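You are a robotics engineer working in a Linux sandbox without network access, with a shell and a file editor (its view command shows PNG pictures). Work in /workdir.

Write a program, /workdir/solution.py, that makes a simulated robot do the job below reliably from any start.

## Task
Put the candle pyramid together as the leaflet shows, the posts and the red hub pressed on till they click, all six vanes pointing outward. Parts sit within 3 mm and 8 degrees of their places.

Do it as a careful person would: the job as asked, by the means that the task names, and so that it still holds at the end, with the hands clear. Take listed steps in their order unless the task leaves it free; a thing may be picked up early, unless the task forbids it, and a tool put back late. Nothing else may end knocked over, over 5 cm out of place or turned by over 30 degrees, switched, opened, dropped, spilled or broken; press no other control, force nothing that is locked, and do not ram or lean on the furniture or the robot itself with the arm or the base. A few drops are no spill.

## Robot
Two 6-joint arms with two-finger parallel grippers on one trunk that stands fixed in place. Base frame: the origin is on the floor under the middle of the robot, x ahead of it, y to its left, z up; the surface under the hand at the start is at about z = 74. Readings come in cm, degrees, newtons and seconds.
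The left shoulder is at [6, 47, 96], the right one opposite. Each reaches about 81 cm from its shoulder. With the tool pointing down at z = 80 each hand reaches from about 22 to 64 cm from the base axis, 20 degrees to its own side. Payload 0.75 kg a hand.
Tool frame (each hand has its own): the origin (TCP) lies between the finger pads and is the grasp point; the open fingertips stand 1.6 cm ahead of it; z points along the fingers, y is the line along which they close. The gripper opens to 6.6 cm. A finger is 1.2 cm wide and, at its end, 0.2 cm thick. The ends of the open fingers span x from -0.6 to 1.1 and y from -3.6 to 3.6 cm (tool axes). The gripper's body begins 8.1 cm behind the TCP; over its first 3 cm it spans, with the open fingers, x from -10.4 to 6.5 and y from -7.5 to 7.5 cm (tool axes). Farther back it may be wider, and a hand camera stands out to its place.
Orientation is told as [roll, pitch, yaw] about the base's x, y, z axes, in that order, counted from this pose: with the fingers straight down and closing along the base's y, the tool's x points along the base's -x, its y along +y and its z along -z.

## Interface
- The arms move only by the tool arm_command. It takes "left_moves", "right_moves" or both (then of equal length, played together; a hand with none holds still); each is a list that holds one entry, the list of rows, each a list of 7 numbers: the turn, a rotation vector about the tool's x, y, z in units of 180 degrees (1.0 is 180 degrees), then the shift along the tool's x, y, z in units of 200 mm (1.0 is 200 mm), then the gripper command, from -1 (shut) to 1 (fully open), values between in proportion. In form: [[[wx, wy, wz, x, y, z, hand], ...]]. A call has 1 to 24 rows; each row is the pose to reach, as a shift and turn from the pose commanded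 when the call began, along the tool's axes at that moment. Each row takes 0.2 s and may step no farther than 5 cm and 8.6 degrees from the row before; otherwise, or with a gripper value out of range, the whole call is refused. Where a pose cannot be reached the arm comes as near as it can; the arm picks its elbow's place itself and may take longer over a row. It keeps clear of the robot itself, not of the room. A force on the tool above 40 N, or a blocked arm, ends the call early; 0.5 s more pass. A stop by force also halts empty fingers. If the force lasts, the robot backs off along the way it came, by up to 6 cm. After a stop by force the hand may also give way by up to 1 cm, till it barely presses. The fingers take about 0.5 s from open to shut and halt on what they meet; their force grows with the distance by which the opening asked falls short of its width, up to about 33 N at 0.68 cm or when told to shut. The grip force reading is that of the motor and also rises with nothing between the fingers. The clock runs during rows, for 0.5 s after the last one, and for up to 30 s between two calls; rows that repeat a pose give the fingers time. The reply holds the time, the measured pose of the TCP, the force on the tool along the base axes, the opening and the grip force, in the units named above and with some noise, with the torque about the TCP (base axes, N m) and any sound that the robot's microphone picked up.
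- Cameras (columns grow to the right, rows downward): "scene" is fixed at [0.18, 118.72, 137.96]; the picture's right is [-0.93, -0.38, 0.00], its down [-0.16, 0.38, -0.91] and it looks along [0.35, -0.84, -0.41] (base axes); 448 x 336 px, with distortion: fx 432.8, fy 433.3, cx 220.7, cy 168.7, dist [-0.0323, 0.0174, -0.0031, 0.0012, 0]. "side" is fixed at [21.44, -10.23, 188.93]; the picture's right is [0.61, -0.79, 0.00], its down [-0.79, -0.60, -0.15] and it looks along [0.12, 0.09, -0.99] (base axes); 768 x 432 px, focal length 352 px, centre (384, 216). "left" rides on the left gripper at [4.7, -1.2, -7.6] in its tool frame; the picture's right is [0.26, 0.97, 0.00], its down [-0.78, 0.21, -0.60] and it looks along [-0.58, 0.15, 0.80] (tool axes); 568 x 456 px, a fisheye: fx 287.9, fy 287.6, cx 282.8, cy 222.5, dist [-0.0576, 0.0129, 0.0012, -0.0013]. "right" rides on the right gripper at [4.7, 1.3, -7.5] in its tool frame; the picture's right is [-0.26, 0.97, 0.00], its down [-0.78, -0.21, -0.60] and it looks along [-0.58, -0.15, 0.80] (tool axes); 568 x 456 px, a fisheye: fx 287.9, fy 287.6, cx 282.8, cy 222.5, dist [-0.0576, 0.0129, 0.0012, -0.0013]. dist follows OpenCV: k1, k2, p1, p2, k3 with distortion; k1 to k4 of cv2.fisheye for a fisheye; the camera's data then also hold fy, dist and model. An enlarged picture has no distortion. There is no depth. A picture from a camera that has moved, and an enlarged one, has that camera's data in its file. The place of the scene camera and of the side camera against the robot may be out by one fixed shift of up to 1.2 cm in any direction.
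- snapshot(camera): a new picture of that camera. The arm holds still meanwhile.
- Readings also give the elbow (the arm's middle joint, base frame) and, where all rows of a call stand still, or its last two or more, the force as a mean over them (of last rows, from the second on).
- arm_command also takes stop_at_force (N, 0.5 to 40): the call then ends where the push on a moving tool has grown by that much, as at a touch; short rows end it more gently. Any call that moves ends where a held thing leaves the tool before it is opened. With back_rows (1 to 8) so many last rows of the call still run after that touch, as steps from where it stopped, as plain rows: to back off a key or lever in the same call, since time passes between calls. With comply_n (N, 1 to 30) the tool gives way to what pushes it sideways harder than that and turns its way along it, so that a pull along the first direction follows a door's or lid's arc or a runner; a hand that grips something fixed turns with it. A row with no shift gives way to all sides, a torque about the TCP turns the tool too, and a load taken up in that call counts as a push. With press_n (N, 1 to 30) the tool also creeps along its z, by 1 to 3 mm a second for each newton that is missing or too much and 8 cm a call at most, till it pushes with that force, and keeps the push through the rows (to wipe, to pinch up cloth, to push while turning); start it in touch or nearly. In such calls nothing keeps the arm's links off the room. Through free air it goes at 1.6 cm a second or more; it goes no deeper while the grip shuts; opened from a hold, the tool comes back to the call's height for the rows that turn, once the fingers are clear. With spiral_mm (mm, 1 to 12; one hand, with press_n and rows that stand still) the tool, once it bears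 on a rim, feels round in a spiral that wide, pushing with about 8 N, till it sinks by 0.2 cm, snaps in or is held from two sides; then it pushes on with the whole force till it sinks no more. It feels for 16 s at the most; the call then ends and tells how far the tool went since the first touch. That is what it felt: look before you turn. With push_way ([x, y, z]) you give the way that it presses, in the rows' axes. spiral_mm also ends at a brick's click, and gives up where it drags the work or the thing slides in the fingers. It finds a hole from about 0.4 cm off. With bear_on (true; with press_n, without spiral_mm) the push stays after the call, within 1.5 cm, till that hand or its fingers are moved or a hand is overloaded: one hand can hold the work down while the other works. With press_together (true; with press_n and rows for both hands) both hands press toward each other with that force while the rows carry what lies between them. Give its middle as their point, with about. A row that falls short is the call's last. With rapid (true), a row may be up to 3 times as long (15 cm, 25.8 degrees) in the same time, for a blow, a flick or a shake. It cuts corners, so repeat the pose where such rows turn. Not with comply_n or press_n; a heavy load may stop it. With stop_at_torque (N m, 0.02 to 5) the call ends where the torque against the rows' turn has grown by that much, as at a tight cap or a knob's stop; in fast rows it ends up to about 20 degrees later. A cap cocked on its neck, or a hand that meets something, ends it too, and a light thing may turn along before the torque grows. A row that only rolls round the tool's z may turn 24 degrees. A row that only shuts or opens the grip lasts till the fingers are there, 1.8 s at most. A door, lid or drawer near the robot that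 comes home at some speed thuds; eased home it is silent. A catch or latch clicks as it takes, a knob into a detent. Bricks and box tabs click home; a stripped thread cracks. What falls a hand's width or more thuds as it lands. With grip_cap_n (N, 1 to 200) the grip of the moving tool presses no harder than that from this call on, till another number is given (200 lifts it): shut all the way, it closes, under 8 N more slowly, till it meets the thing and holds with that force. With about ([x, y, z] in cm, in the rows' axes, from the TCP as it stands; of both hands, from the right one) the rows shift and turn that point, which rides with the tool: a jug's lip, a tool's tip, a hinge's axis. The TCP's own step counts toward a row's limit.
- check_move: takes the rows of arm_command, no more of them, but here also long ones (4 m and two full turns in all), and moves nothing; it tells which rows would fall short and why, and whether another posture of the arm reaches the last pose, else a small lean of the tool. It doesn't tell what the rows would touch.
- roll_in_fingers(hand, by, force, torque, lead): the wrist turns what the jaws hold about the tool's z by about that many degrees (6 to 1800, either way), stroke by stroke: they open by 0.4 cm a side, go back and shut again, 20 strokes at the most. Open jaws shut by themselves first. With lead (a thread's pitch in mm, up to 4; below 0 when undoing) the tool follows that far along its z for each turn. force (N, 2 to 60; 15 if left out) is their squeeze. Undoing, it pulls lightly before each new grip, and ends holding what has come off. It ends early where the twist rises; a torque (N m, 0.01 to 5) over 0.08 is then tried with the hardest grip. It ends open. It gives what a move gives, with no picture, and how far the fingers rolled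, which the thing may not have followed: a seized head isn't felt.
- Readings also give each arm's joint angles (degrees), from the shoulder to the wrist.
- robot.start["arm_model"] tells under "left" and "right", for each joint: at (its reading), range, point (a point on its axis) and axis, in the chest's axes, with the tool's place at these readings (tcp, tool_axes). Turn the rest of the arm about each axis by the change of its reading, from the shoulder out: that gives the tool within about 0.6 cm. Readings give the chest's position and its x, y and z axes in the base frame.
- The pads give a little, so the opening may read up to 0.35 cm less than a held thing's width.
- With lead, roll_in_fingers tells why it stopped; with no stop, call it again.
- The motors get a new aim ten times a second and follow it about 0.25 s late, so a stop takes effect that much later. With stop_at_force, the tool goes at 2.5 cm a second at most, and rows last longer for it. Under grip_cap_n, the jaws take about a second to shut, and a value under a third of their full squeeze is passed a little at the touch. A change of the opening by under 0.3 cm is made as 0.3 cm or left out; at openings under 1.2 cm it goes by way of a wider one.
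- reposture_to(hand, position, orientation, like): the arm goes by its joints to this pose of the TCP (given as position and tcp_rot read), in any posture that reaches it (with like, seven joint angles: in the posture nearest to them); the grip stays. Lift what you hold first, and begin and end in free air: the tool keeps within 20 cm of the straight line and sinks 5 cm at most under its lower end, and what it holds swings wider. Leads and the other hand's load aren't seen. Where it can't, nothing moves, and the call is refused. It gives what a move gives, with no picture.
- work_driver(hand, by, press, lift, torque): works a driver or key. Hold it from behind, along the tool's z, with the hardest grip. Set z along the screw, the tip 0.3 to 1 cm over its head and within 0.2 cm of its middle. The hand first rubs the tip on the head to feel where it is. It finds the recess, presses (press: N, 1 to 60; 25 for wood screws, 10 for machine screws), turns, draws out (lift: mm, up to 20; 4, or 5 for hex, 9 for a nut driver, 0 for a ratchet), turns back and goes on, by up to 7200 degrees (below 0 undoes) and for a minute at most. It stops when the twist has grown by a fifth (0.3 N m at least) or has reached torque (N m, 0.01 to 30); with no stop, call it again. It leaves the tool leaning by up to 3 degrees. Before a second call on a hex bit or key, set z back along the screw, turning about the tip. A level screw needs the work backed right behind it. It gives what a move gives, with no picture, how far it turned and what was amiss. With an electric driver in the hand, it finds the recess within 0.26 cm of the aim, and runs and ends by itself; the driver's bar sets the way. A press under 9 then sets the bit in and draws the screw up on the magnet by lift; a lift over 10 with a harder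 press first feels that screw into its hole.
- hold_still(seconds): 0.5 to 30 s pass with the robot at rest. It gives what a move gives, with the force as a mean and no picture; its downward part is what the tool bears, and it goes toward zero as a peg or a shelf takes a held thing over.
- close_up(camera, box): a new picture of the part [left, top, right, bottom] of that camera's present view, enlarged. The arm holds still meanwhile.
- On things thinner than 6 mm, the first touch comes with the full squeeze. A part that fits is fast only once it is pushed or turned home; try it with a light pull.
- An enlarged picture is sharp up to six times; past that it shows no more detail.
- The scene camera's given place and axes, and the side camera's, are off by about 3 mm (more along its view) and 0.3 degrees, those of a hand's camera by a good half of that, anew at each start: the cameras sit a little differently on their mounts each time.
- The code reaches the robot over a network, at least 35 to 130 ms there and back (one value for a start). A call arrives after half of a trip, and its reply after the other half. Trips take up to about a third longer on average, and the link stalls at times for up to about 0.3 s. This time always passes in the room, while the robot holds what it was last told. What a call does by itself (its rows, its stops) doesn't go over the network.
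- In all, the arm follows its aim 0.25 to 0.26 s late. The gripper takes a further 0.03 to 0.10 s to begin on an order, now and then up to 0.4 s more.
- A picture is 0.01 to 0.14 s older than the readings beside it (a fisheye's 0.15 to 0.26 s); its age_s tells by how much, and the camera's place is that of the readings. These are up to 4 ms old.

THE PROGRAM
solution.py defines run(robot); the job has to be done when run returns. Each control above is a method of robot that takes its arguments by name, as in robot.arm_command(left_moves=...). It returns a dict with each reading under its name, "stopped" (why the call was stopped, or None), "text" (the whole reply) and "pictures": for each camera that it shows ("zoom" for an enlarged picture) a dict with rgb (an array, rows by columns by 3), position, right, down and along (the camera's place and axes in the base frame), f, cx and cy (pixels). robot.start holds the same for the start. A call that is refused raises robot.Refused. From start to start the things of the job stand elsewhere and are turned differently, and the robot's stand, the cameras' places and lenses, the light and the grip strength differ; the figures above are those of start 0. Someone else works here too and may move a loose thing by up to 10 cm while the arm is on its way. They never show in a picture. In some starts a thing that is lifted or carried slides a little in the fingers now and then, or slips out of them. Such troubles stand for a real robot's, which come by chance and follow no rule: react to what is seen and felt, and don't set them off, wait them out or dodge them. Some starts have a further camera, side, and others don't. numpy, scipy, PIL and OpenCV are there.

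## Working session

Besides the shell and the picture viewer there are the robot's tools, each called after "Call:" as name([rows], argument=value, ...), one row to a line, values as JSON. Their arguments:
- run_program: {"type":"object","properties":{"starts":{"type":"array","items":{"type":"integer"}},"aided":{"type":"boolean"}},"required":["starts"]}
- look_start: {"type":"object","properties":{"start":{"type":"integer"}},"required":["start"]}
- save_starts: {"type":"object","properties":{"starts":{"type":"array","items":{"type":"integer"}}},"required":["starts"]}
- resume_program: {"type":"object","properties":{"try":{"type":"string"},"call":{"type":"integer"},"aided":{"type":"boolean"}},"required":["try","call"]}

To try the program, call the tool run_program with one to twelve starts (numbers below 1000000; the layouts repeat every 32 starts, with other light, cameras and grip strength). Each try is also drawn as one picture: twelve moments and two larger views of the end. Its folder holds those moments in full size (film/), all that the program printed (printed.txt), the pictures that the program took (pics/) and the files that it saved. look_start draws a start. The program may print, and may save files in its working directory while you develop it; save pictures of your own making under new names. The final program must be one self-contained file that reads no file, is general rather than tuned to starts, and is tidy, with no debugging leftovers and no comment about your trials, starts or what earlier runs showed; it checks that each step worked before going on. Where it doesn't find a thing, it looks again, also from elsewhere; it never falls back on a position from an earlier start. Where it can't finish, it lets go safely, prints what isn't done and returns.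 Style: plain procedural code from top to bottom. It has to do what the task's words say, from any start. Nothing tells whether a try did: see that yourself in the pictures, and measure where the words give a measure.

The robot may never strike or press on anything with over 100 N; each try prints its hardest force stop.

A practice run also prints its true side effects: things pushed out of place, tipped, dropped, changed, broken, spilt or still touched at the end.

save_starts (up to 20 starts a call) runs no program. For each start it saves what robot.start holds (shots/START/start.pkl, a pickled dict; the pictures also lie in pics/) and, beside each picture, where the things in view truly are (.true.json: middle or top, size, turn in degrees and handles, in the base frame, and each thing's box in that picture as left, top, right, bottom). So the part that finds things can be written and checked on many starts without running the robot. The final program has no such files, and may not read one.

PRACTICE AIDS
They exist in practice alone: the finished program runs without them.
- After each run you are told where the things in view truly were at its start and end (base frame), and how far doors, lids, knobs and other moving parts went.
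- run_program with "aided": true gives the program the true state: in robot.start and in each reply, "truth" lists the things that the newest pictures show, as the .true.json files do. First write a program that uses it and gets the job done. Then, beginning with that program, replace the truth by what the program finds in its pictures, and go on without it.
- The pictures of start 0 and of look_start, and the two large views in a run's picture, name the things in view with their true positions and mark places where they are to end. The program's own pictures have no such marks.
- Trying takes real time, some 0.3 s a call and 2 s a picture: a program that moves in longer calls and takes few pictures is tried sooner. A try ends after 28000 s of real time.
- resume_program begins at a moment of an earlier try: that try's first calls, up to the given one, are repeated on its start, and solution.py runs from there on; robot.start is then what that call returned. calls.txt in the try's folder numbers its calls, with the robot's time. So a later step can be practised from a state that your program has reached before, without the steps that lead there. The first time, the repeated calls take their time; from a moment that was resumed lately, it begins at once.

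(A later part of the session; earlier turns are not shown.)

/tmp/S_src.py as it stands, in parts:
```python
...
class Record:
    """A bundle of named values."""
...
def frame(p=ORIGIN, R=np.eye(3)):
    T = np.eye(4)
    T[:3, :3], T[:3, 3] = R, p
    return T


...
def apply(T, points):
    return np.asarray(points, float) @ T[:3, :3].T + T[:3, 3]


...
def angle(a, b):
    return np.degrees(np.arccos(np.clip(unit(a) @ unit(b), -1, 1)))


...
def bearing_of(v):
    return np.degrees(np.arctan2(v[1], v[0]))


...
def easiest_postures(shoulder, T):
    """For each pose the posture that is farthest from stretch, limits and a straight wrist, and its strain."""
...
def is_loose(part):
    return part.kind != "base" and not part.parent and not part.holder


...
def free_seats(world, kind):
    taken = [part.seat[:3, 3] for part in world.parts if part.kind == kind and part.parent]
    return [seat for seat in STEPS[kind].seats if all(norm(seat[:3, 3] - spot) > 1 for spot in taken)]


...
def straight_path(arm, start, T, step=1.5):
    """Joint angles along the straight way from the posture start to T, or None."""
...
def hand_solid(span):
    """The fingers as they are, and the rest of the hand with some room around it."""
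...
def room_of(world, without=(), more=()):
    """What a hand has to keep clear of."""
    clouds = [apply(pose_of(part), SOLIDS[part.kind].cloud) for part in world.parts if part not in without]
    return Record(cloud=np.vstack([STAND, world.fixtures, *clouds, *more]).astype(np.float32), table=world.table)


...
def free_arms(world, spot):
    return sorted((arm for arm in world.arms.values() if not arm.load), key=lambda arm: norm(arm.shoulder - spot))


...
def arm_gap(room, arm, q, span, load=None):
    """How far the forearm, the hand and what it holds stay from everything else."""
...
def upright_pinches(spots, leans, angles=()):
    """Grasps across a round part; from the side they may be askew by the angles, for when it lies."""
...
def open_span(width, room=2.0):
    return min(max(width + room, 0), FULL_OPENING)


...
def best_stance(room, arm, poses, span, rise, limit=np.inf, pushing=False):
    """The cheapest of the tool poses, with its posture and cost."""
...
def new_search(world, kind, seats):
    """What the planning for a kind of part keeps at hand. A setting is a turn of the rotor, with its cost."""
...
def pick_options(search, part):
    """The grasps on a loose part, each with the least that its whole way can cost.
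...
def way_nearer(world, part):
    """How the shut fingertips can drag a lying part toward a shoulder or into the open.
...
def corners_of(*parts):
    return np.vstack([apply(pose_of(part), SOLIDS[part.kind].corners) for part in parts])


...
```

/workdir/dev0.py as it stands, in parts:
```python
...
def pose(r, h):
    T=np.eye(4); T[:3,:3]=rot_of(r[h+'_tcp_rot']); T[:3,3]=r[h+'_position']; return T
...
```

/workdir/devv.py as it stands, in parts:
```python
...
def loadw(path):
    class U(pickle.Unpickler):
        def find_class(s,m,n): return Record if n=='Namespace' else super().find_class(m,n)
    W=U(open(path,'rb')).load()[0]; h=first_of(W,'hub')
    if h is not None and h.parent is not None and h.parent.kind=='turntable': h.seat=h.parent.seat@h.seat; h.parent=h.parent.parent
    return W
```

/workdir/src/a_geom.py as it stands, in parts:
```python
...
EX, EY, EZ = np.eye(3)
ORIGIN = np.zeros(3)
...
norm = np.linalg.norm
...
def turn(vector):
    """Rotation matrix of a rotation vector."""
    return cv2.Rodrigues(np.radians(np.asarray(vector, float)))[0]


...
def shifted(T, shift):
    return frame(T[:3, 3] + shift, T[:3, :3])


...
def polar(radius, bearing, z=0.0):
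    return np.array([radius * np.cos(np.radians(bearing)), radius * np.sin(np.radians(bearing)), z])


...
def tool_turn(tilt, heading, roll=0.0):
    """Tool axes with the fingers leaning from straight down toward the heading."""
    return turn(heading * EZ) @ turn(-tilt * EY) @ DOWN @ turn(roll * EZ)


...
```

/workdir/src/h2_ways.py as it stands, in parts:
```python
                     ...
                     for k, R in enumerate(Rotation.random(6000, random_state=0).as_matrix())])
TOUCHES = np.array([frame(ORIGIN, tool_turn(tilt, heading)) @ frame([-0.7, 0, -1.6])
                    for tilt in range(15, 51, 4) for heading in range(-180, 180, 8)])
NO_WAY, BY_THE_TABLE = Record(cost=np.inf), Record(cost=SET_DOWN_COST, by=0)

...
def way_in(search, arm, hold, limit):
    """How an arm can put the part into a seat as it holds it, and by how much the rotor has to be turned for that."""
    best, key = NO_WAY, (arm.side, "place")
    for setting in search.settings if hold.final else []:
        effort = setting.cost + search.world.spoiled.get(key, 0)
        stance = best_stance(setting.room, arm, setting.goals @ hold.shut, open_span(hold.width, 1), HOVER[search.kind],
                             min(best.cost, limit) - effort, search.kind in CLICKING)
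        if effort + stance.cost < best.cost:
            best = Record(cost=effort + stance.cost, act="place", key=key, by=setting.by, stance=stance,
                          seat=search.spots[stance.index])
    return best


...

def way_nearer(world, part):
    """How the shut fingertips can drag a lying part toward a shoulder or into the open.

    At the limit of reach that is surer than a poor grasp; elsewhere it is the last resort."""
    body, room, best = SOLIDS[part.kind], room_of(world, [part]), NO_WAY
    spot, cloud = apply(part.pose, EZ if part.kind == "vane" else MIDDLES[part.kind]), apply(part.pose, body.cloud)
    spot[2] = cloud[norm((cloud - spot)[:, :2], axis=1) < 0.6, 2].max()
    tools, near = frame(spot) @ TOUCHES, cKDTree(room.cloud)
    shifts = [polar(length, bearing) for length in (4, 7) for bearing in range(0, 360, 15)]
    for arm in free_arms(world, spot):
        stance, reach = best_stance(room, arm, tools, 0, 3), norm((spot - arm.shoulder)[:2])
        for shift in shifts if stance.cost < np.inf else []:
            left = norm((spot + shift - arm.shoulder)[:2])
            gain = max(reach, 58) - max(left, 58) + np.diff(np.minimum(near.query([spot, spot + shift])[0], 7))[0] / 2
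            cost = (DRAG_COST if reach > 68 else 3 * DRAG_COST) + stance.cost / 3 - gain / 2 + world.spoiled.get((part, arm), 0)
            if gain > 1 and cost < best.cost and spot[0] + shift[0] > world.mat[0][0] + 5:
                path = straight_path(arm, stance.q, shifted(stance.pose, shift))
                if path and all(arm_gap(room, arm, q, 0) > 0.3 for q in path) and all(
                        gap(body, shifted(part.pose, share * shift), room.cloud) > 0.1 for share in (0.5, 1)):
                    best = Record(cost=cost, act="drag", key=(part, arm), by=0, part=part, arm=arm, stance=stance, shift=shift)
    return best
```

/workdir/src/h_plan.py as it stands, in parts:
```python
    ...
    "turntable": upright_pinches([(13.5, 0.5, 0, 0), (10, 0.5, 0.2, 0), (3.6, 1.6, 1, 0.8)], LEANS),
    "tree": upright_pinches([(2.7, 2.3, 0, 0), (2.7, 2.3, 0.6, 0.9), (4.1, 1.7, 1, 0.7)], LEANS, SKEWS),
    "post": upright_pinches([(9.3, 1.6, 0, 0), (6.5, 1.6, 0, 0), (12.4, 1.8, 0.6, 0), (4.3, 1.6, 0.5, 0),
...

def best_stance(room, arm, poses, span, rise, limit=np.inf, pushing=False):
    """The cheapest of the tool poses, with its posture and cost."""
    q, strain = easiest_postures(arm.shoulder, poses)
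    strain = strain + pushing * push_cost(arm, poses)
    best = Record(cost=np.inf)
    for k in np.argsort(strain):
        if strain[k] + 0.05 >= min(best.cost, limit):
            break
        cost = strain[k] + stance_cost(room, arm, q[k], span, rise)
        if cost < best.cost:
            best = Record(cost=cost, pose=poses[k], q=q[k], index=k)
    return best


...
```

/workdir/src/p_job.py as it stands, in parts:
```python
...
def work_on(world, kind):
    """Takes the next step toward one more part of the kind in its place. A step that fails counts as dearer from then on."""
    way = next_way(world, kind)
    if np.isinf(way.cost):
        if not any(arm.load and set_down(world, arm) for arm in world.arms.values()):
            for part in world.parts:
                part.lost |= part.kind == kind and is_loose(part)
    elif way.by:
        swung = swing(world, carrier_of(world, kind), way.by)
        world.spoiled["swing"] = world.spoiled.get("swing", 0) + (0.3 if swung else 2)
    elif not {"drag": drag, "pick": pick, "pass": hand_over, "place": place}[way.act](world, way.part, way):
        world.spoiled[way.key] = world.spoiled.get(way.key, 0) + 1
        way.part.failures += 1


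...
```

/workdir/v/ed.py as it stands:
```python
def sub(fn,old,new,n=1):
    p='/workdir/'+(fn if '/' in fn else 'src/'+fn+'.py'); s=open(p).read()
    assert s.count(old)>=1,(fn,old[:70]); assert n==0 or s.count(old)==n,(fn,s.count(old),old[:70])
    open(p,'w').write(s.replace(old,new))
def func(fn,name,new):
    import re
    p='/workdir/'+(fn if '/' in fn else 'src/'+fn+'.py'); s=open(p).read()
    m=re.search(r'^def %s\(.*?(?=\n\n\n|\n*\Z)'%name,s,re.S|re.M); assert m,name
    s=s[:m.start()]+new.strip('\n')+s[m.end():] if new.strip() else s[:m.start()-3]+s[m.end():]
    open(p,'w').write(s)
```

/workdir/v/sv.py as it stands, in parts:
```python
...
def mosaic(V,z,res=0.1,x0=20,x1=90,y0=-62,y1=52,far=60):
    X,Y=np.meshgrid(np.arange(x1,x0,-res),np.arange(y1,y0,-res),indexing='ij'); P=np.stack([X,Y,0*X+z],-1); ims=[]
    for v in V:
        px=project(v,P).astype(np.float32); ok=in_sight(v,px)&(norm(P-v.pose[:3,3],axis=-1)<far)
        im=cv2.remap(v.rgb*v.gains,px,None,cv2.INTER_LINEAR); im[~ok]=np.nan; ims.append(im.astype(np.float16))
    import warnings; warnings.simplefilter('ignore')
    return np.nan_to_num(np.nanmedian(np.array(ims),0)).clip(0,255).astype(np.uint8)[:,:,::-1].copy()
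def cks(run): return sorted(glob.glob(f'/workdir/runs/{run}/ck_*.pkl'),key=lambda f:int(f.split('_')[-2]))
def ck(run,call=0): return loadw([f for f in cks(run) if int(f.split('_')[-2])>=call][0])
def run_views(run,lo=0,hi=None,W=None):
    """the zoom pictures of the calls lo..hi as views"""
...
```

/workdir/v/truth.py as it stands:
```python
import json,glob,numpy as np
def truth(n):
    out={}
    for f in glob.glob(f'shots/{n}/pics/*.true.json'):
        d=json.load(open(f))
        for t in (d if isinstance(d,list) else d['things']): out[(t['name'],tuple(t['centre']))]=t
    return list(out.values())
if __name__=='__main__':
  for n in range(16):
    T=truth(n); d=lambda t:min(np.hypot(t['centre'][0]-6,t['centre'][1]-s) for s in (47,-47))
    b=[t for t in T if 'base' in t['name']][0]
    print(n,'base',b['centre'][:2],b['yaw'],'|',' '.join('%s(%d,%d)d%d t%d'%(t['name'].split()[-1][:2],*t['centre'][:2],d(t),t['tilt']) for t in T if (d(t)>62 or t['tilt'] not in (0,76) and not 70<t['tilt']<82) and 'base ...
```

```bash
cd /workdir && cat > /tmp/e.py <<'E'
from ed import *
sub('h_plan','''"tree": upright_pinches([(2.7, 2.3, 0, 0), (2.7, 2.3, 0.6, 0.9), (4.1, 1.7, 1, 0.7)], LEANS, SKEWS),''','''"tree": upright_pinches([(2.6, 2.3, 0, 0.8), (2.7, 2.3, 2.5, 0), (4.1, 1.7, 8, 0.7)], LEANS, SKEWS),''')
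sub('h_plan','''def best_stance(room, arm, poses, span, rise, limit=np.inf, pushing=False):
    """The cheapest of the tool poses, with its posture and cost."""''','''def best_stance(room, arm, poses, span, rise, limit=np.inf, pushing=False, shut_to=None):
    """The cheapest of the tool poses, with its posture and cost. The fingers may also have to fit there when shut to a width."""''')
sub('h_plan','''        if cost < best.cost:
            best = Record(cost=cost, pose=poses[k]''','''        if cost < best.cost and (shut_to is None or arm_gap(room, arm, q[k], shut_to) > -0.1):
            best = Record(cost=cost, pose=poses[k]''')
sub('h2_ways','''search.kind in CLICKING)
        if effort''','''search.kind in CLICKING, hold.width)
        if effort''')
sub('p_job','''    elif not {"drag": drag, "pick": pick, "pass": hand_over, "place": place}[way.act](world, way.part, way):
        world.spoiled[way.key] = world.spoiled.get(way.key, 0) + 1
        way.part.failures += 1
''','''    else:
        done = {"drag": drag, "pick": pick, "pass": hand_over, "place": place}[way.act](world, way.part, way)
        world.spoiled[way.key] = world.spoiled.get(way.key, 0) + (0.4 if done else 1)
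        way.part.failures += not done
''')
sub('p_job','''A step that fails counts as dearer from then on."""''','''A step once tried counts as dearer from then on."""''')
E
./py /tmp/e.py; cat v/sv.py | head -70; cat v/t27.py
```

```text
from devv import *
from truth import truth
import glob,os
from PIL import Image
class Fake:
    def __init__(s,n): s.start=pickle.load(open(f'/workdir/shots/{n}/start.pkl','rb'))
def survey_data(n):
    d=sorted(glob.glob(f'/workdir/runs/*_start{n}/views.pkl'))[-1]; W=new_world(Fake(n)); views=[]
    for r,fn in zip(pickle.load(open(d,'rb')),sorted(glob.glob(os.path.dirname(d)+'/pics/*_zoom.png')),strict=True):
        rgb=np.array(Image.open(fn).convert('RGB'))
        v=view_of(dict(rgb=rgb,f=r['f'],cx=r['centre'][0],cy=r['centre'][1]),np.ones(3,np.float32)); v.arm,v.joints,v.opening,v.read=W.arms[r['side']],r['joints'],r['opening'],r['read']; v.close=r['base']; locate(v); views.append(v)
    return W,views
def calibrated(n):
    W,V=survey_data(n); W.tuning,W.base=pickle.load(open('/workdir/v/cal2.pkl','rb'))[n]; W.table=W.base[2,3]-2.4
    for k,a in enumerate(W.arms.values()): a.offsets=W.tuning[12*k:12*k+6]; a.mount=nudged(a.given_mount,W.tuning[12*k+6:12*k+12],a.given_mount[:3,3]); take_reading(a,W.robot.start)
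    for v in V:
        locate(v)
        for c in finger_corners(v.opening+0.0): cv2.fillConvexPoly(v.blind,cv2.convexHull(project(v,apply(v.tool,c)).astype(np.int32)),1)
    for a in W.arms.values(): balance_white(a,[v for v in V if v.arm is a])
    return W,V
def mosaic(V,z,res=0.1,x0=20,x1=90,y0=-62,y1=52,far=60):
    X,Y=np.meshgrid(np.arange(x1,x0,-res),np.arange(y1,y0,-res),indexing='ij'); P=np.stack([X,Y,0*X+z],-1); ims=[]
    for v in V:
        px=project(v,P).astype(np.float32); ok=in_sight(v,px)&(norm(P-v.pose[:3,3],axis=-1)<far)
        im=cv2.remap(v.rgb*v.gains,px,None,cv2.INTER_LINEAR); im[~ok]=np.nan; ims.append(im.astype(np.float16))
    import warnings; warnings.simplefilter('ignore')
    return np.nan_to_num(np.nanmedian(np.array(ims),0)).clip(0,255).astype(np.uint8)[:,:,::-1].copy()
def cks(run): return sorted(glob.glob(f'/workdir/runs/{run}/ck_*.pkl'),key=lambda f:int(f.split('_')[-2]))
def ck(run,call=0): return loadw([f for f in cks(run) if int(f.split('_')[-2])>=call][0])
def run_views(run,lo=0,hi=None,W=None):
    """the zoom pictures of the calls lo..hi as views"""
    import json
    W=W or ck(run); hi=hi or int(cks(run)[0].split('_')[-2]); d=f'/workdir/runs/{run}'
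    calls=[int(l.split()[0]) for l in open(d+'/calls.txt') if 'close_up' in l]
    fs=sorted(glob.glob(d+'/pics/*_zoom.png'),key=lambda f:int(os.path.basename(f).split('_')[0])); V=[]
    looks=[json.loads(l) for l in open(d+'/looks.txt')] if os.path.exists(d+'/looks.txt') else None
    sides=['left']*12+['right']*17+['left']*5+(['left']*12+['right']*12)*2
    for k,(c,fn) in enumerate(zip(calls,fs)):
        if not lo<=c<=hi: continue
        p=json.load(open(fn[:-3]+'json')); C=campose(p); a=W.arms[looks[k][0] if looks else sides[k]]
        q=np.array(looks[k][1]) if looks else easiest_postures(a.shoulder,C@inv(a.given_mount))[0]
        if not np.isfinite(q[0]): print('no IK',run,k); continue
        v=view_of(dict(p,rgb=np.array(Image.open(fn).convert('RGB'))),a.gains); v.arm,v.joints,v.opening,v.read,v.call=a,q,looks[k][2] if looks else 6.6,C@inv(a.given_mount),c
        locate(v); mask_fingers(v); V.append(v)
    return W,V
# can dropped parts be picked where they come to lie?
from sv import *
from t20 import pickable
from multiprocessing import Pool
def lying(kind,rng):
    if kind=='vane': return align(unit([(0.07,-0.96,0.26),(0.15,-0.99,0.01),(-0.03,-0.54,0.84)][rng.integers(3)]),EZ)
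    return turn({'tree':104.5,'post':90,'candle':90,'turntable':107,'hub':143}[kind]*EY)
def scene(run,kind):
    Ws=[w for w in map(loadw,cks(run)) if any(p.holder and p.kind==kind for p in w.parts)]
    W=Ws[len(Ws)//2]; p=[p for p in W.parts if p.holder][0]; p.holder.load=None; p.holder=None; p.pose=np.eye(4); return W,p
def cases(run,kind,count):
    W,p=scene(run,kind); rng=np.random.default_rng(int(run[-2:])); start=room_of(W,[p]); base=W.parts[0].pose; k=0
    while k<count:
        r=rng.uniform(5,24); m=base[:3,3]+polar(r,rng.uniform(0,360))
        T=frame([*m[:2],0],turn(rng.uniform(0,360)*EZ)@lying(kind,rng))@frame(-MIDDLES[kind]); on=r<10.5
        T[2,3]+=W.table+0.06+2.4*on-apply(T,SOLIDS[kind].corners)[:,2].min()
        if gap(SOLIDS[kind],T,start.cloud)<0.03 or m[0]<W.mat[0][0] or r<11 and not on: continue
        p.pose=T; k+=1; yield W,p,m,on
def job(a):
    run,kind=a; res=[]; s=None
    for W,p,m,on in cases(run,kind,int(sys.argv[1])):
        p.lost=False; s=new_search(W,kind,free_seats(W,kind)) if s is None else s
        res.append((int(run[-2:]),on,*m[:2],min(norm(m[:2]-a.shoulder[:2]) for a in W.arms.values()),pickable(s,p)))
    return res
if __name__=='__main__':
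    runs=['040_start%d'%k for k in (29,30,31,35,50,56,57,58)]
    for kind in sys.argv[2:]:
        t=time.time(); res=np.array(sum(Pool(8).map(job,[(r,kind) for r in runs]),[])); bad=np.isinf(res[:,-1]); out=[]
        for name,s in [('on base',res[:,1]==1)]+[('%d-%d'%(lo,hi),(res[:,1]==0)&(res[:,4]>=lo)&(res[:,4]<hi)) for lo,hi in ((0,58),(58,64),(64,68),(68,72),(72,76),(76,99))]: out.append('%s %d/%d'%(name,bad[s].sum(),s.sum()))
        print(kind,' | '.join(out),'%.0fs'%(time.time()-t),flush=True)
```

```bash
cd /workdir && cat v/t20.py | head -30; cat > /tmp/t.py <<'E'
from sv import *
def picks(W,p,n=4):
    s=new_search(W,'vane',free_seats(W,'vane') or STEPS['vane'].seats); out=[]
    for o in pick_options(s,p):
        st=best_stance(o.room,o.arm,frame(o.higher*EZ)@o.tools,open_span(o.width),3)
        if st.cost<np.inf: out.append((round(o.effort+st.cost,1),o.arm.side,o.grasp.plain.width,int(angle(st.pose[:3,2],-EZ)),int(bearing_of(st.pose[:3,2])),o.higher))
    return sorted(out)[:n],len(out)
for run in ('042_start85','042_start73'):
    C=cks(run); print(run,[c.split('/')[-1] for c in C[-22:]])
    for f in (C[0],C[1],C[-14],C[-1]):
        W=loadw(f); print(f.split('/')[-1],'base',W.parts[0].pose[:3,3].round(1),round(bearing_of(W.parts[0].pose[:3,0])))
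        for p in W.parts:
            if p.kind=='vane' and is_loose(p):
                d=min(norm((p.pose[:3,3]-a.shoulder)[:2]) for a in W.arms.values())
                if d>66: print('   ',p.pose[:3,3].round(1),p.pose[:3,0].round(2),p.pose[:3,2].round(2),round(d,1),picks(W,p))
E
./py /tmp/t.py
```

```text
# can loose trees be picked wherever they stand?
from sv import *
def pickable(s,p):
    best=np.inf
    for o in sorted(pick_options(s,p),key=lambda o:o.bound-o.least):
        if not np.isfinite(o.bound): break
        c=best_stance(o.room,o.arm,frame(o.higher*EZ)@o.tools,open_span(o.width),3).cost
        if c<np.inf: return c+o.effort
    return best
if __name__=='__main__':
  ims=[]
  for n in map(int,sys.argv[1:]):
    W=ck(f'031_start{n}'); rng=np.random.default_rng(n); base=W.parts[0]; t=first_of(W,'turntable'); trees=[p for p in W.parts if p.kind=='tree']
    start=room_of(W,trees).cloud; t.parent,t.seat=base,STEPS['turntable'].seats[0]; W.parts=[p for p in W.parts if p not in trees[1:]]; p=trees[0]; T0=time.time()
    s=new_search(W,'tree',free_seats(W,'tree')); res=[]
    while len(res)<60:
        T=frame([rng.uniform(W.mat[0][0]+1.5,min(W.mat[0][0]+38,65)),rng.uniform(base.pose[1,3]-3,W.mat[1][1]-3),W.table+1])
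        if gap(SOLIDS['tree'],T,start)<0.4: continue
        p.pose=T; res.append((*T[:2,3],pickable(s,p)))
    res=np.array(res); print(n,'mat',W.mat[0],'base',base.pose[:2,3].round(),'posts',[q.pose[:2,3].round() for q in W.parts if q.kind=='post'][1],'fail',res[np.isinf(res[:,2]),:2].round().tolist(),'%.0fs'%(time.time()-T0),flush=True)
042_start85 ['ck_563_971.8.pkl', 'ck_587_1005.0.pkl', 'ck_595_1028.3.pkl', 'ck_610_1055.8.pkl', 'ck_625_1082.8.pkl', 'ck_652_1114.6.pkl', 'ck_663_1141.8.pkl', 'ck_670_1157.2.pkl', 'ck_682_1181.0.pkl', 'ck_705_1211.9.pkl', 'ck_716_1241.0.pkl', 'ck_725_1261.6.pkl', 'ck_735_1288.8.pkl', 'ck_743_1304.7.pkl', 'ck_752_1334.8.pkl', 'ck_760_1351.4.pkl', 'ck_765_1362.9.pkl', 'ck_775_1380.7.pkl', 'ck_859_1551.8.pkl', 'ck_868_1587.7.pkl', 'ck_879_1611.5.pkl', 'ck_891_1634.0.pkl']
ck_145_264.6.pkl base [47.1 -2.5 76.4] 0Traceback (most recent call last):
  File "/tmp/t.py", line 15, in <module>
    if d>66: print('   ',p.pose[:3,3].round(1),p.pose[:3,0].round(2),p.pose[:3,2].round(2),round(d,1),picks(W,p))
                                                                                                      ~~~~~^^^^^
  File "/tmp/t.py", line 3, in picks
    s=new_search(W,'vane',free_seats(W,'vane') or STEPS['vane'].seats); out=[]
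  File "/tmp/S_src.py", line 1263, in new_search
    turn_in_mind(carrier, by)
    ~~~~~~~~~~~~^^^^^^^^^^^^^
  File "/tmp/S_src.py", line 1528, in turn_in_mind
    part.seat = part.seat @ spin(by * EZ)
                ^^^^^^^^^
AttributeError: 'Record' object has no attribute 'seat'
```

```bash
cd /workdir && cat > /tmp/t.py <<'E'
from sv import *
def picks(W,p,n=4):
    out=[]; room=room_of(W,[p]); room.table=min(room.table,corners_of(p)[:,2].min())-0.05
    P=p.pose@np.array([g.pose for g in GRASPS['vane']])
    for arm in W.arms.values():
      for g,T in zip(GRASPS['vane'],P):
        for narrower,higher in [(0,0),(0.9,0),(0,0.3),(0.9,0.3),(0.5,0.6)]:
            st=best_stance(room,arm,frame(higher*EZ)@T[None],open_span(g.width-narrower),3)
            if st.cost<np.inf: out.append((round(float(g.cost+1.5*narrower+3*higher+st.cost),1),arm.side[0],g.plain.width,int(angle(st.pose[:3,2],-EZ)),int(bearing_of(st.pose[:3,2])),higher))
    return sorted(out)[:n],len(out)
for run in ('042_start85','042_start73'):
    C=cks(run); print(run)
    for f in (C[0],C[-14],C[-1]):
        W=loadw(f); print(f.split('/')[-1],'base',W.parts[0].pose[:3,3].round(1),round(bearing_of(W.parts[0].pose[:3,0])))
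        for p in W.parts:
            if p.kind=='vane' and is_loose(p):
                d=min(norm((p.pose[:3,3]-a.shoulder)[:2]) for a in W.arms.values())
                if d>66: print('   ',p.pose[:3,3].round(1),p.pose[:3,0].round(2),p.pose[:3,2].round(2),round(d,1),picks(W,p))
E
./py /tmp/t.py; v/L 042_start73 700 1200 | grep -v "fit\|push\|seat\|amiss" | cut -c1-170 | head -50
```

```text
042_start85
ck_145_264.6.pkl base [47.1 -2.5 76.4] 0
    [64.6 -5.6 74.6] [-0.    1.    0.08] [-0.96 -0.02  0.28] 71.8 ([(7.3, 'r', 1.13, 41, 49, 0.3), (7.4, 'r', 1.13, 41, 49, 0), (7.9, 'r', 1.13, 41, 49, 0), (7.9, 'r', 1.13, 41, 49, 0.3)], 25)
ck_682_1181.0.pkl base [47.2 -2.4 76.4] -1
    [64.6 -5.6 74.6] [-0.    1.    0.08] [-0.96 -0.02  0.28] 71.8 ([], 0)
ck_891_1634.0.pkl base [47.3 -2.5 76.4] 0
    [66.4 -5.3 74.7] [0.52 0.84 0.14] [-0.85  0.52  0.02] 73.4 ([], 0)
042_start73
ck_75_122.3.pkl base [44.9  2.5 76.5] 8
    [ 74.7 -29.6  74.7] [-0.05  1.    0.06] [-0.96 -0.06  0.26] 70.9 ([(5.5, 'r', 1.13, 44, 6, 0), (6.2, 'r', 1.13, 44, 6, 0.3), (6.8, 'r', 1.13, 47, 24, 0), (6.9, 'r', 1.13, 44, 6, 0)], 39)
    [64.4 -7.6 75.3] [-0.12 -0.99 -0.04] [ 0.55 -0.1   0.83] 70.5 ([], 0)
ck_951_1576.7.pkl base [44.9  2.4 76.5] 9
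    [64.4 -7.6 75.1] [-0.11 -0.99 -0.03] [ 0.55 -0.08  0.83] 70.5 ([], 0)
ck_1078_1804.4.pkl base [44.9  2.5 76.5] 9
[737 1180s] sits_well vane True (5s)
[737 1180s] place vane True open [2.49, 6.61] clicks 4 (122s)
[737 1180s] next_way == vane cost 11.9 drag by 0 right [-4.95 -4.95  0.  ] (2s)
[742 1190s]   settle [-0.  2.  7.] [-11.  -4.   4.] -> [-0.  2.  7.] [-11.  -4.   4.]
[745 1198s] drag vane False open [2.49, 0.0] clicks 4 (25s)
[754 1217s] take_stock True views 4  (1s)
[754 1217s] look_for_lost parts 25 (36s)
[754 1217s] next_way == vane cost 13.8 drag by 0 right [-1.81 -6.76  0.  ] (2s)
[759 1226s]   settle [1. 9. 8.] [-11.  -3.   2.] -> [1. 9. 8.] [-11.  -3.   2.]
[762 1234s] drag vane False open [2.49, 0.0] clicks 4 (24s)
[773 1253s] take_stock True views 4  (1s)
[773 1253s] look_for_lost parts 25 (45s)
[773 1253s] next_way == vane cost 14.3 drag by 0 right [-3.5  -6.06  0.  ] (2s)
[783 1268s]   settle [ 10. -13.  -1.] [-11.  -4.   2.] -> [-0.  6. -2.] [-2. -0.  1.]
[786 1275s] drag vane False open [2.49, 0.0] clicks 4 (40s)
[794 1289s] take_stock True views 4  (1s)
[794 1289s] look_for_lost parts 25 (34s)
[794 1289s] next_way == vane cost 15.4 drag by 0 right [-3.5  -6.06  0.  ] (2s)
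[799 1298s]   settle [0. 1. 4.] [-11.  -4.   3.] -> [0. 1. 4.] [-11.  -4.   3.]
[802 1306s] drag vane False open [2.49, 0.0] clicks 4 (25s)
[810 1319s] take_stock True views 4  (1s)
[810 1319s] look_for_lost parts 25 (42s)
[810 1319s] next_way == vane cost 14.9 pick by 0 right tilt 43 w1.1/1.1 at [ 75. -28.] (3s)
[818 1337s]   settle [ -1. -21. -13.] [-8. -1.  4.] -> [ 5. -0. -6.] [-2. -1. -1.]
[819 1339s]     shut 200 1.1 31.3
[820 1341s] pick vane True open [2.49, 1.1] clicks 4 (30s)
[821 1341s] next_way == vane cost 9.8 pass by 0 w0.2 (2s)
[833 1370s]   settle [ 8. 10.  4.] [-0.  1.  1.] -> [ 8. 10.  4.] [-0.  1.  1.]
[834 1372s]     shut 200 0.09 30.9
[836 1376s] hand_over vane True open [0.09, 2.49] clicks 4 (62s)
[837 1376s] next_way == vane cost 6.5 pass by -30 w1.2 (0s)
[844 1389s]   settle [-9.  4. -9.] [-5. -5. -1.] -> [-9.  4. -9.] [-5. -5. -1.]
[848 1396s] swing hub -30 True (50s)
[849 1396s] next_way == vane cost 5.4 pass by 0 w1.2 (1s)
[859 1418s]   settle [ 10.  21. -16.] [ 1. -0.  2.] -> [ 32.  23. -47.] [5. 3. 0.]
[860 1420s]     shut 200 1.22 31.3
[862 1424s] hand_over vane True open [1.68, 1.22] clicks 4 (46s)
[863 1424s] next_way == vane cost 8.0 pass by 0 w0.2 (0s)
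[865 1434s] follow: fell short [ -2.4    0.28  -0.14  40.69  -0.45 -42.39]
[865 1434s] go failed right [ 45.09  -2.3  108.95  14.76   8.74  17.28] [ 56.5   28.94 121.93 -15.86 -57.67  31.77]
[865 1434s] hand_over vane False open [1.68, 1.22] clicks 4 (17s)
[866 1434s] next_way == vane cost 8.6 pass by 0 w0.2 (1s)
[876 1453s]   settle [ 4.  5. -3.] [-2.  7.  1.] -> [ 4.  5. -3.] [-2.  7.  1.]
[877 1454s]     shut 200 0.09 30.8
[879 1459s] hand_over vane True open [0.09, 2.61] clicks 4 (52s)
[880 1459s] next_way == vane cost 5.1 pass by 0 w1.2 (0s)
[888 1472s]   settle [13. -9.  2.] [9. 8. 0.] -> [ 4.  1. -3.] [-6. -5. -2.]
[889 1474s]     shut 200 1.13 30.5
[891 1478s] hand_over vane True open [1.68, 1.13] clicks 4 (35s)
[892 1478s] next_way == vane cost 1.6 place by 0 tilt 29 (0s)
```

```bash
cd /workdir && cat > /tmp/t.py <<'E'
from sv import *
W=loadw(cks('042_start73')[0]); p=[p for p in W.parts if p.kind=='vane' and norm(p.pose[:2,3]-[64.4,-7.6])<1][0]
print(W.table,[(q.kind,q.pose[:3,3].round().tolist()) for q in W.parts if norm(q.pose[:2,3]-[60,-10])<22], len(W.fixtures))
room=room_of(W,[p]); room.table=min(room.table,corners_of(p)[:,2].min())-0.05; print(room.table)
arm=W.arms['right']; rows=[]
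for g in GRASPS['vane']:
    T=p.pose@g.pose; q,s=easiest_postures(arm.shoulder,T[None])
    if np.isfinite(s[0]):
        H=hand_solid(round(open_span(g.width),1))
        rows.append((g.plain.width,int(angle(T[:3,2],-EZ)),int(bearing_of(T[:3,2])),round(float(s[0]),1),'table',round(float(apply(T,H.corners)[:,2].min()-room.table),2),'things',round(float(gap(H,T,room.cloud)),2),'arm',round(float(arm_gap(Record(cloud=room.cloud,table=0),arm,q[0],2)),1),q[0].round()[[2,4]]))
for r in sorted(rows,key=lambda r:-min(r[5],r[7]))[:25]: print(*r)
E
./py /tmp/t.py
```

```text
74.05258945914353 [('base', [45.0, 2.0, 76.0]), ('leaflet', [71.0, 8.0, 74.0]), ('long rack', [57.0, -29.0, 74.0]), ('long rack', [57.0, -14.0, 74.0]), ('tree', [64.0, -1.0, 75.0]), ('vane', [54.0, -22.0, 75.0]), ('vane', [50.0, -29.0, 76.0]), ('vane', [64.0, -8.0, 75.0])] 6084
74.00258945914354
0.25 42 -4 2.8 table 0.04 things -0.46 arm -0.3 [51. 41.]
0.25 42 -4 2.7 table 0.04 things -0.48 arm -0.3 [50. 42.]
3.2 44 16 2.7 table -0.75 things 1.01 arm 1.0 [53. 26.]
0.25 42 -4 2.1 table -0.0 things -0.75 arm -0.5 [ 60. -37.]
0.25 42 -4 1.1 table -0.01 things -0.75 arm -0.5 [59. 38.]
3.2 44 16 2.3 table -0.78 things 0.89 arm 0.9 [52. 26.]
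0.25 54 -5 2.3 table -0.14 things -0.88 arm -0.6 [58. 39.]
0.25 54 -5 2.7 table -0.14 things -0.91 arm -0.7 [ 58. -39.]
3.2 57 12 2.7 table -1.13 things -0.28 arm -0.3 [60. 24.]
3.2 57 12 2.7 table -1.17 things -0.19 arm -0.2 [ 61. -24.]
0.25 54 -5 1.7 table -0.19 things -1.34 arm -1.3 [ 67. -37.]
0.25 54 -5 1.4 table -0.18 things -1.34 arm -1.3 [66. 37.]
0.25 57 18 1.4 table -1.08 things -1.44 arm -1.4 [ 81. -18.]
0.25 57 18 1.6 table -1.04 things -1.44 arm -1.4 [ 81. -18.]
0.25 57 18 2.2 table -1.0 things -1.51 arm -1.5 [ 74. -16.]
0.25 57 18 2.0 table -1.04 things -1.56 arm -1.6 [ 75. -16.]
0.25 57 45 1.2 table -0.58 things -1.57 arm -1.6 [ 79. -20.]
0.25 57 45 2.4 table -0.64 things -1.58 arm -1.6 [74. 17.]
0.25 57 45 1.9 table -0.68 things -1.65 arm -1.7 [79. 20.]
3.2 59 50 2.6 table -1.08 things -1.72 arm -1.7 [ 65. -19.]
3.2 59 50 3.0 table -1.41 things -1.81 arm -1.8 [65. 19.]
3.2 62 28 3.0 table -1.99 things -0.92 arm -0.9 [ 69. -14.]
3.2 62 28 3.0 table -2.05 things -1.09 arm -1.1 [ 69. -14.]
0.25 64 39 1.0 table -2.25 things -1.94 arm -1.9 [ 78. -24.]
0.25 64 39 0.5 table -2.29 things -1.95 arm -1.9 [ 83. -27.]
```

```bash
cd /workdir && for r in runs/*_start9 runs/*_start41 runs/*_start21 runs/*_start53; do echo $r; grep -h "next_way == vane.*at \[6[3-7]. *-[4-9]\.\]" -A6 $r/log.txt 2>/dev/null | grep -v "fit\|settle" | cut -c1-140 | head -8; grep -h ": vane" $r/log.txt | grep "\[ *6[3-6]\.. *-[4-9]\.\|\[ *6[3-6]\.. *-1[0-9]"; tail -n 2 $r/printed.txt | cut -c1-100; done 2>/dev/null
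```

```text
runs/031_start9
[73 126s]   : vane [64.3 -7.6 75.1] [ 0.53 -0.09  0.84]
Not done: 1 x tree, 3 x post, 1 x crown, 1 x hub, 6 x vane, 3 x candle
runs/032_start9
[74 123s]   : vane [64.3 -7.5 75.2] [ 0.55 -0.09  0.83]
Not done: 2 x vane, 3 x candle
runs/040_start41
[73 120s]   : vane [64.5 -7.5 75.3] [ 0.54 -0.1   0.84]
Not done: 1 x tree, 3 x post, 1 x crown, 1 x hub, 6 x vane, 3 x candle
runs/039_start21
[146 258s]   : vane [64.8 -5.7 74.5] [-0.96 -0.03  0.29]
Not done: 1 x vane, 3 x candle, 1 x click
runs/040_start53
[754 1289s] next_way == vane cost 19.9 pick by -120 right tilt 41 w1.9/1.1 at [65. -6.] (2s)
[765 1313s] swing hub -120 True (42s)
[765 1313s] next_way == vane cost 19.0 pick by -60 right tilt 41 w1.9/1.1 at [65. -6.] (2s)
[774 1333s] swing hub -60 True (39s)
[774 1333s] next_way == vane cost 16.3 pick by 0 right tilt 41 w1.9/1.1 at [65. -6.] (1s)
[787 1355s]     shut 200 0.0 26.2
[789 1359s] pick vane False open [2.49, 1.71] clicks 4 (32s)
[145 253s]   : vane [64.8 -5.7 74.5] [-0.96 -0.02  0.27]
Not done: 1 x vane, 3 x candle
```

Call:
look_start(start=9)

```text
time_s: 0.0
left_position: [42.39, 30.19, 101.01]
left_tcp_rot: [0.5, 1.0, -0.2]
left_force: [0.2, 0.1, 0.1]
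left_ft_torque: [0.06, 0.02, 0.0]
left_opening: 6.6
left_grasp_force: 0.0
left_joint angles: [24.8, 9.3, 0.0, 87.8, 0.0, 84.2, 24.6]
left_elbow: [15.7, 42.51, 124.61]
right_position: [34.82, -4.34, 99.29]
right_tcp_rot: [-1.0, 0.9, 0.5]
right_force: [0.4, 0.3, 0.2]
right_ft_torque: [-0.01, -0.01, -0.01]
right_opening: 6.6
right_grasp_force: 0.1
right_joint angles: [55.9, 34.9, 0.0, 51.2, 0.2, 95.2, 55.3]
right_elbow: [18.4, -28.8, 117.22]
chest position: [-0.01, 0.01, 95.99]
chest axes: [[1.0, -0.0002, 0.0], [0.0002, 1.0, 0.0], [0.0, 0.0, 1.0]]
pictures: runs/049_start9/pics/000_scene.png, runs/049_start9/pics/000_right.png, runs/049_start9/pics/000_left.png, runs/049_start9/pics/000_side.png
```

```bash
cd /workdir && cat > /tmp/t.py <<'E'
from sv import *
ims=[]
for run in ('042_start73','042_start85'):
    W,V=run_views(run); m=mosaic(V,74.6,0.1,38,84,-40,14,45); ims.append(m)
cv2.imwrite('/workdir/v/a.png',np.hstack(ims))
E
./py /tmp/t.py
```

```text
(no output)
```

View /workdir/v/a.png

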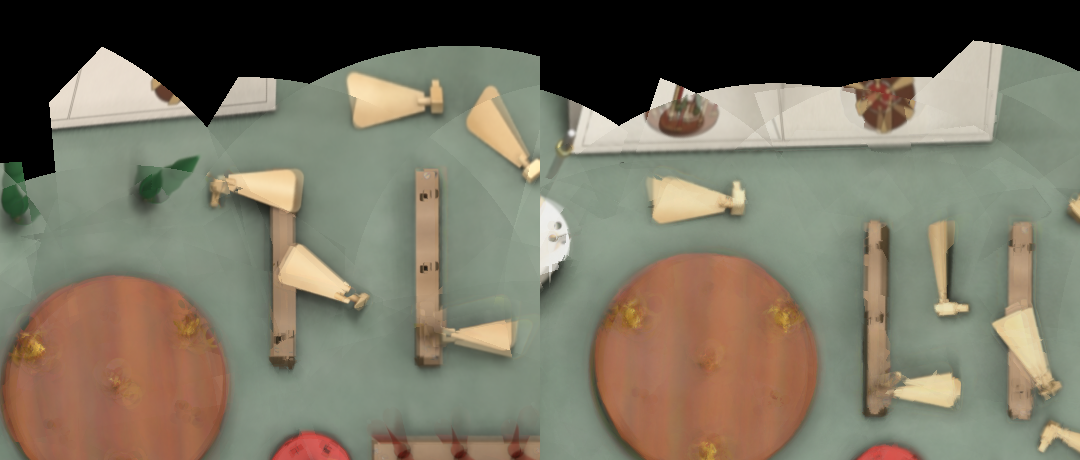

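```bash
cd /workdir && cat > /tmp/t.py <<'E'
from sv import *
W=loadw(cks('042_start73')[0]); p=[p for p in W.parts if p.kind=='vane' and norm(p.pose[:2,3]-[64.4,-7.6])<1][0]
room=room_of(W,[p]); room.table=min(room.table,corners_of(p)[:,2].min())-0.05
arm=W.arms['right']; rows=[]
print(p.pose.round(2))
for g in GRASPS['vane']:
    T=p.pose@g.pose; q,s=easiest_postures(arm.shoulder,T[None])
    if g.plain.width in (0.66,1.13,1.2) and 30<angle(T[:3,2],-EZ)<75 and -20<bearing_of(T[:3,2])<80 and T[2,0]<0.3:
        H=hand_solid(round(open_span(g.width),1))
        rows.append((g.plain.width,int(angle(T[:3,2],-EZ)),int(bearing_of(T[:3,2])),round(float(s[0]),1),'table',round(float(apply(T,H.corners)[:,2].min()-room.table),2),'things',round(float(gap(H,T,room.cloud)),2),'yz',T[2,1].round(2)))
for r in sorted(rows)[:45]: print(*r)
E
./py /tmp/t.py; sed -n 60,152p src/a_geom.py
```

```text
[[-0.12  0.82  0.55 64.44]
 [-0.99 -0.08 -0.1  -7.56]
 [-0.04 -0.56  0.83 75.29]
 [ 0.    0.    0.    1.  ]]
0.66 55 -5 inf table -0.46 things -1.26 yz 0.04
0.66 70 -6 inf table -3.1 things -2.12 yz 0.04
0.66 72 8 8.9 table -3.71 things -1.89 yz 0.18


def nudged(T, twist, pivot):
    """T turned by twist[:3] about the pivot and shifted by twist[3:]."""
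    R = turn(twist[:3])
    return frame(R @ (T[:3, 3] - pivot) + pivot + twist[3:], R @ T[:3, :3])


def between(A, B, share):
    R = turn(share * turn_of(B[:3, :3] @ A[:3, :3].T)) @ A[:3, :3]
    return frame(A[:3, 3] + share * (B[:3, 3] - A[:3, 3]), R)


def angle(a, b):
    return np.degrees(np.arccos(np.clip(unit(a) @ unit(b), -1, 1)))


def align(a, b):
    """The smallest turn that takes direction a to direction b."""
    axis = np.cross(a, b)
    if norm(axis) < 1e-9:
        axis = np.cross(a, EX if abs(unit(a)[0]) < 0.9 else EY)
    return turn(unit(axis) * angle(a, b))


def polar(radius, bearing, z=0.0):
    return np.array([radius * np.cos(np.radians(bearing)), radius * np.sin(np.radians(bearing)), z])


def bearing_of(v):
    return np.degrees(np.arctan2(v[1], v[0]))


def wrap(a, period=360.0):
    return (a + period / 2) % period - period / 2


# -------------------------------------------------------------- kinematics

DOWN = np.diag([-1.0, 1.0, -1.0])
WRIST_TO_TOOL = np.array([[0.0, 0.0, 1.0], [0.0, 1.0, 0.0], [-1.0, 0.0, 0.0]])
UPPER_ARM, ELBOW_OFFSET, FOREARM, HAND_LENGTH = 30.0, 5.955, 30.0, 20.0
JOINT_LOW = np.array([-175.0, -104.0, 2.0, -175.0, -105.0, -175.0])
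JOINT_HIGH = np.array([175.0, 70.0, 178.0, 175.0, 126.0, 175.0])
JOINT_MARGIN = np.array([6, 0.7, 6, 6, 6, 6])


def tool_turn(tilt, heading, roll=0.0):
    """Tool axes with the fingers leaning from straight down toward the heading."""
    return turn(heading * EZ) @ turn(-tilt * EY) @ DOWN @ turn(roll * EZ)


def links(shoulder, q):
    """Elbow, wrist, tool pose and joint axes; q counts as on the right arm."""
    R1 = turn(q[0] * EZ)
    R2 = R1 @ turn(q[1] * EY)
    R3 = R2 @ turn((q[2] - 90) * EY)
    R4 = R3 @ turn(q[3] * EX)
    R5 = R4 @ turn(q[4] * EY)
    R6 = R5 @ turn(q[5] * EX) @ WRIST_TO_TOOL
    elbow = shoulder + R2 @ [ELBOW_OFFSET, 0.0, UPPER_ARM]
    wrist = elbow + FOREARM * R3[:, 0]
    axes = np.array([EZ, R1[:, 1], R1[:, 1], R3[:, 0], R4[:, 1], R5[:, 0]])
    return elbow, wrist, frame(wrist + HAND_LENGTH * R6[:, 2], R6), axes


def postures(shoulder, T):
    """The joint angles, elbow up, that reach the poses T with either bend of the wrist; else nan."""
    w = T[..., :3, 3] - HAND_LENGTH * T[..., :3, 2] - shoulder
    upper, reach = np.hypot(UPPER_ARM, ELBOW_OFFSET), norm(w, axis=-1)
    reach = np.where((reach > 12) & (reach < upper + FOREARM - 0.01), reach, np.nan)
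    swing, rise = np.arctan2(w[..., 1], w[..., 0]), np.arcsin(w[..., 2] / reach)
    lift = np.pi / 2 - rise - np.arctan2(ELBOW_OFFSET, UPPER_ARM)
    lift -= np.arccos((upper ** 2 + reach ** 2 - FOREARM ** 2) / (2 * upper * reach))
    dip = np.arccos((FOREARM ** 2 + reach ** 2 - upper ** 2) / (2 * FOREARM * reach)) - rise
    along = np.stack([np.cos(dip) * np.cos(swing), np.cos(dip) * np.sin(swing), -np.sin(dip)], -1)
    across = np.stack([-np.sin(swing), np.cos(swing), 0 * swing], -1)
    M = np.stack([along, across, np.cross(along, across)], -2) @ T[..., :3, :3] @ WRIST_TO_TOOL.T
    q = np.degrees(np.stack([swing, lift, dip + np.pi / 2 - lift, np.arctan2(M[..., 1, 0], -M[..., 2, 0]),
                             np.arccos(np.clip(M[..., 0, 0], -1, 1)), np.arctan2(M[..., 0, 1], M[..., 0, 2])], -1))
    both = np.stack([q, wrap(q * [1, 1, 1, 1, -1, 1] + [0, 0, 0, 180, 0, 180])], -2)
    return np.where(np.all((both > JOINT_LOW) & (both < JOINT_HIGH), -1, keepdims=True), both, np.nan)


def easiest_postures(shoulder, T):
    """For each pose the posture that is farthest from stretch, limits and a straight wrist, and its strain."""
    q = postures(shoulder, T)
    rooms, bend = np.minimum(q - JOINT_LOW, JOINT_HIGH - q), abs(q[..., 4])
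    room = rooms.min(-1)
    strain = (np.maximum(60 - q[..., 2], 0) / 22) ** 2 + (np.maximum(30 - bend, 0) / 13) ** 2
    strain += (np.maximum(20 - room, 0) / 10) ** 2 + np.maximum(6 - room, 0) + (q[..., 3] / 120) ** 2 + (q[..., 5] / 220) ** 2
    strain = np.where((q[..., 2] > 21) & (bend > 11) & (rooms > JOINT_MARGIN).all(-1), strain, np.inf)
    return np.where(strain[..., :1] <= strain[..., 1:], q[..., 0, :], q[..., 1, :]), strain.min(-1)
```

```bash
cd /workdir && cat > /tmp/e.py <<'E'
from ed import *
sub('h2_ways','''TOUCHES = np.array([frame(ORIGIN, tool_turn(tilt, heading)) @ frame([-0.7, 0, -1.6])
                    for tilt in range(15, 51, 4) for heading in range(-180, 180, 8)])
''','''RAKES = np.array([frame(ORIGIN, tool_turn(tilt, heading, roll)) @ frame([x, 0, -0.2])
                  for roll, x in ((0, -1.6), (180, 1.3)) for tilt in range(15, 56, 5) for heading in range(-30, 31, 10)])
''')
func('h2_ways','way_nearer','''def way_nearer(world, part):
    """How the shut fingers, laid over a lying part, can rake it toward a shoulder or into the open.

    At the limit of reach that is surer than a poor grasp; elsewhere it is the last resort."""
    body, room, best = SOLIDS[part.kind], room_of(world, [part]), NO_WAY
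    spot, cloud = apply(part.pose, EZ if part.kind == "vane" else MIDDLES[part.kind]), apply(part.pose, body.cloud)
    spot[2] = cloud[norm((cloud - spot)[:, :2], axis=1) < 0.6, 2].max()
    near, least_gap = cKDTree(room.cloud), min(gap(body, part.pose, room.cloud) - 0.2, 0.1)
    for arm, heading, length in product(free_arms(world, spot), range(0, 360, 15), (3, 5, 7)):
        shift = polar(-length, heading)
        reach, left = (norm((point - arm.shoulder)[:2]) for point in (spot, spot + shift))
        gain = max(reach, 58) - max(left, 58) + np.diff(np.minimum(near.query([spot, spot + shift])[0], 7))[0] / 2
        effort = (DRAG_COST if reach > 68 else 3 * DRAG_COST) - gain / 2 + world.spoiled.get((part, arm), 0)
        if gain > 0.5 and effort < best.cost and spot[0] + shift[0] > world.mat[0][0] + 5 and all(
                gap(body, shifted(part.pose, share * shift), room.cloud) > least_gap for share in (0.5, 1)):
            stance = best_stance(room, arm, frame(spot, turn(heading * EZ)) @ RAKES, 0, 3, 3 * (best.cost - effort))
            path = effort + stance.cost / 3 < best.cost and straight_path(arm, stance.q, shifted(stance.pose, shift))
            if path and all(arm_gap(room, arm, q, 0) > 0.3 for q in path):
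                best = Record(cost=effort + stance.cost / 3, act="drag", key=(part, arm), by=0, part=part, arm=arm,
                              stance=stance, shift=shift)
    return best
''')
E
./py /tmp/e.py; head -30 src/a_geom.py; cat > /tmp/t.py <<'E'
from sv import *
for run,calls in (('042_start85',(0,682,705,891)),('042_start73',(0,737,951,1078))):
    for c in calls:
        W=ck(run,c); W.spoiled={}
        for p in W.parts:
            if p.kind=='vane' and is_loose(p) and min(norm((p.pose[:3,3]-a.shoulder)[:2]) for a in W.arms.values())>68:
                t=time.time(); w=way_nearer(W,p); print(run,c,p.pose[:3,3].round(1),round(w.cost,1),'%.1fs'%(time.time()-t),*([w.arm.side,w.shift.round(1),int(angle(w.stance.pose[:3,2],-EZ)),int(bearing_of(w.stance.pose[:3,2])),w.stance.pose[2,0].round(1),w.stance.q.round(),w.stance.cost] if w.cost<99 else []))
E
./py /tmp/t.py
```

```text
"""Puts the candle pyramid together in the order of its leaflet.

Lengths are in cm, angles in degrees, poses are 4 x 4 matrices.
"""
from functools import lru_cache

import cv2
import numpy as np
from scipy.linalg import block_diag
from scipy.sparse.csgraph import dijkstra
from scipy.spatial import ConvexHull, cKDTree
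from scipy.spatial.transform import Rotation


class Record:
    """A bundle of named values."""

    def __init__(self, **values):
        self.__dict__.update(values)


# ---------------------------------------------------------------- geometry

EX, EY, EZ = np.eye(3)
ORIGIN = np.zeros(3)
inv = np.linalg.inv
norm = np.linalg.norm


def unit(v):Traceback (most recent call last):
  File "/tmp/t.py", line 7, in <module>
    t=time.time(); w=way_nearer(W,p); print(run,c,p.pose[:3,3].round(1),round(w.cost,1),'%.1fs'%(time.time()-t),*([w.arm.side,w.shift.round(1),int(angle(w.stance.pose[:3,2],-EZ)),int(bearing_of(w.stance.pose[:3,2])),w.stance.pose[2,0].round(1),w.stance.q.round(),w.stance.cost] if w.cost<99 else []))
                     ~~~~~~~~~~^^^^^
  File "/tmp/S_src.py", line 1407, in way_nearer
    for arm, heading, length in product(free_arms(world, spot), range(0, 360, 15), (3, 5, 7)):
                                ^^^^^^^
NameError: name 'product' is not defined. Did you mean: 'project'?
```

```bash
cd /workdir && sed -i 's/^from functools import lru_cache$/from functools import lru_cache\nfrom itertools import product/' src/a_geom.py && ./py /tmp/t.py
```

```text
042_start85 0 [64.6 -5.6 74.6] 14.5 0.4s right [-1.5 -2.6  0. ] 54 50 -0.8 [ 32.  65.  54.  65.  17. -74.] 5.313453422464493
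042_start85 682 [64.6 -5.6 74.6] 14.8 0.5s right [-1.5 -2.6  0. ] 54 50 -0.8 [ 32.  65.  54.  65.  17. -74.] 6.22284089175618
042_start85 705 [64.6 -5.6 74.6] 14.7 0.5s right [-1.5 -2.6  0. ] 54 50 -0.8 [ 32.  65.  54.  65.  17. -74.] 5.844666169561508
042_start85 891 [66.4 -5.3 74.7] inf 0.2s
042_start73 0 [ 74.7 -29.6  74.7] 12.6 0.1s right [-4.8 -1.3  0. ] 45 14 -0.7 [14. 64. 51.  2. 20. -2.] 2.832455034355634
042_start73 0 [64.4 -7.6 75.3] 12.1 0.1s right [-6.8 -1.8  0. ] 50 44 -0.8 [ 31.  64.  51.  34.  19. -42.] 2.823025076200409
042_start73 737 [ 75.  -29.6  74.9] 12.4 0.2s right [-4.9 -4.9  0. ] 50 25 -0.8 [ 11.  64.  54.  39.  17. -46.] 3.1435923664673986
042_start73 737 [64.5 -7.5 75.2] 12.1 0.1s right [-6.8 -1.8  0. ] 50 44 -0.8 [ 31.  64.  51.  34.  19. -42.] 2.899377563286202
042_start73 951 [64.4 -7.6 75.1] 12.1 0.2s right [-6.8 -1.8  0. ] 50 44 -0.8 [ 31.  64.  51.  34.  19. -42.] 2.893786885604335
```

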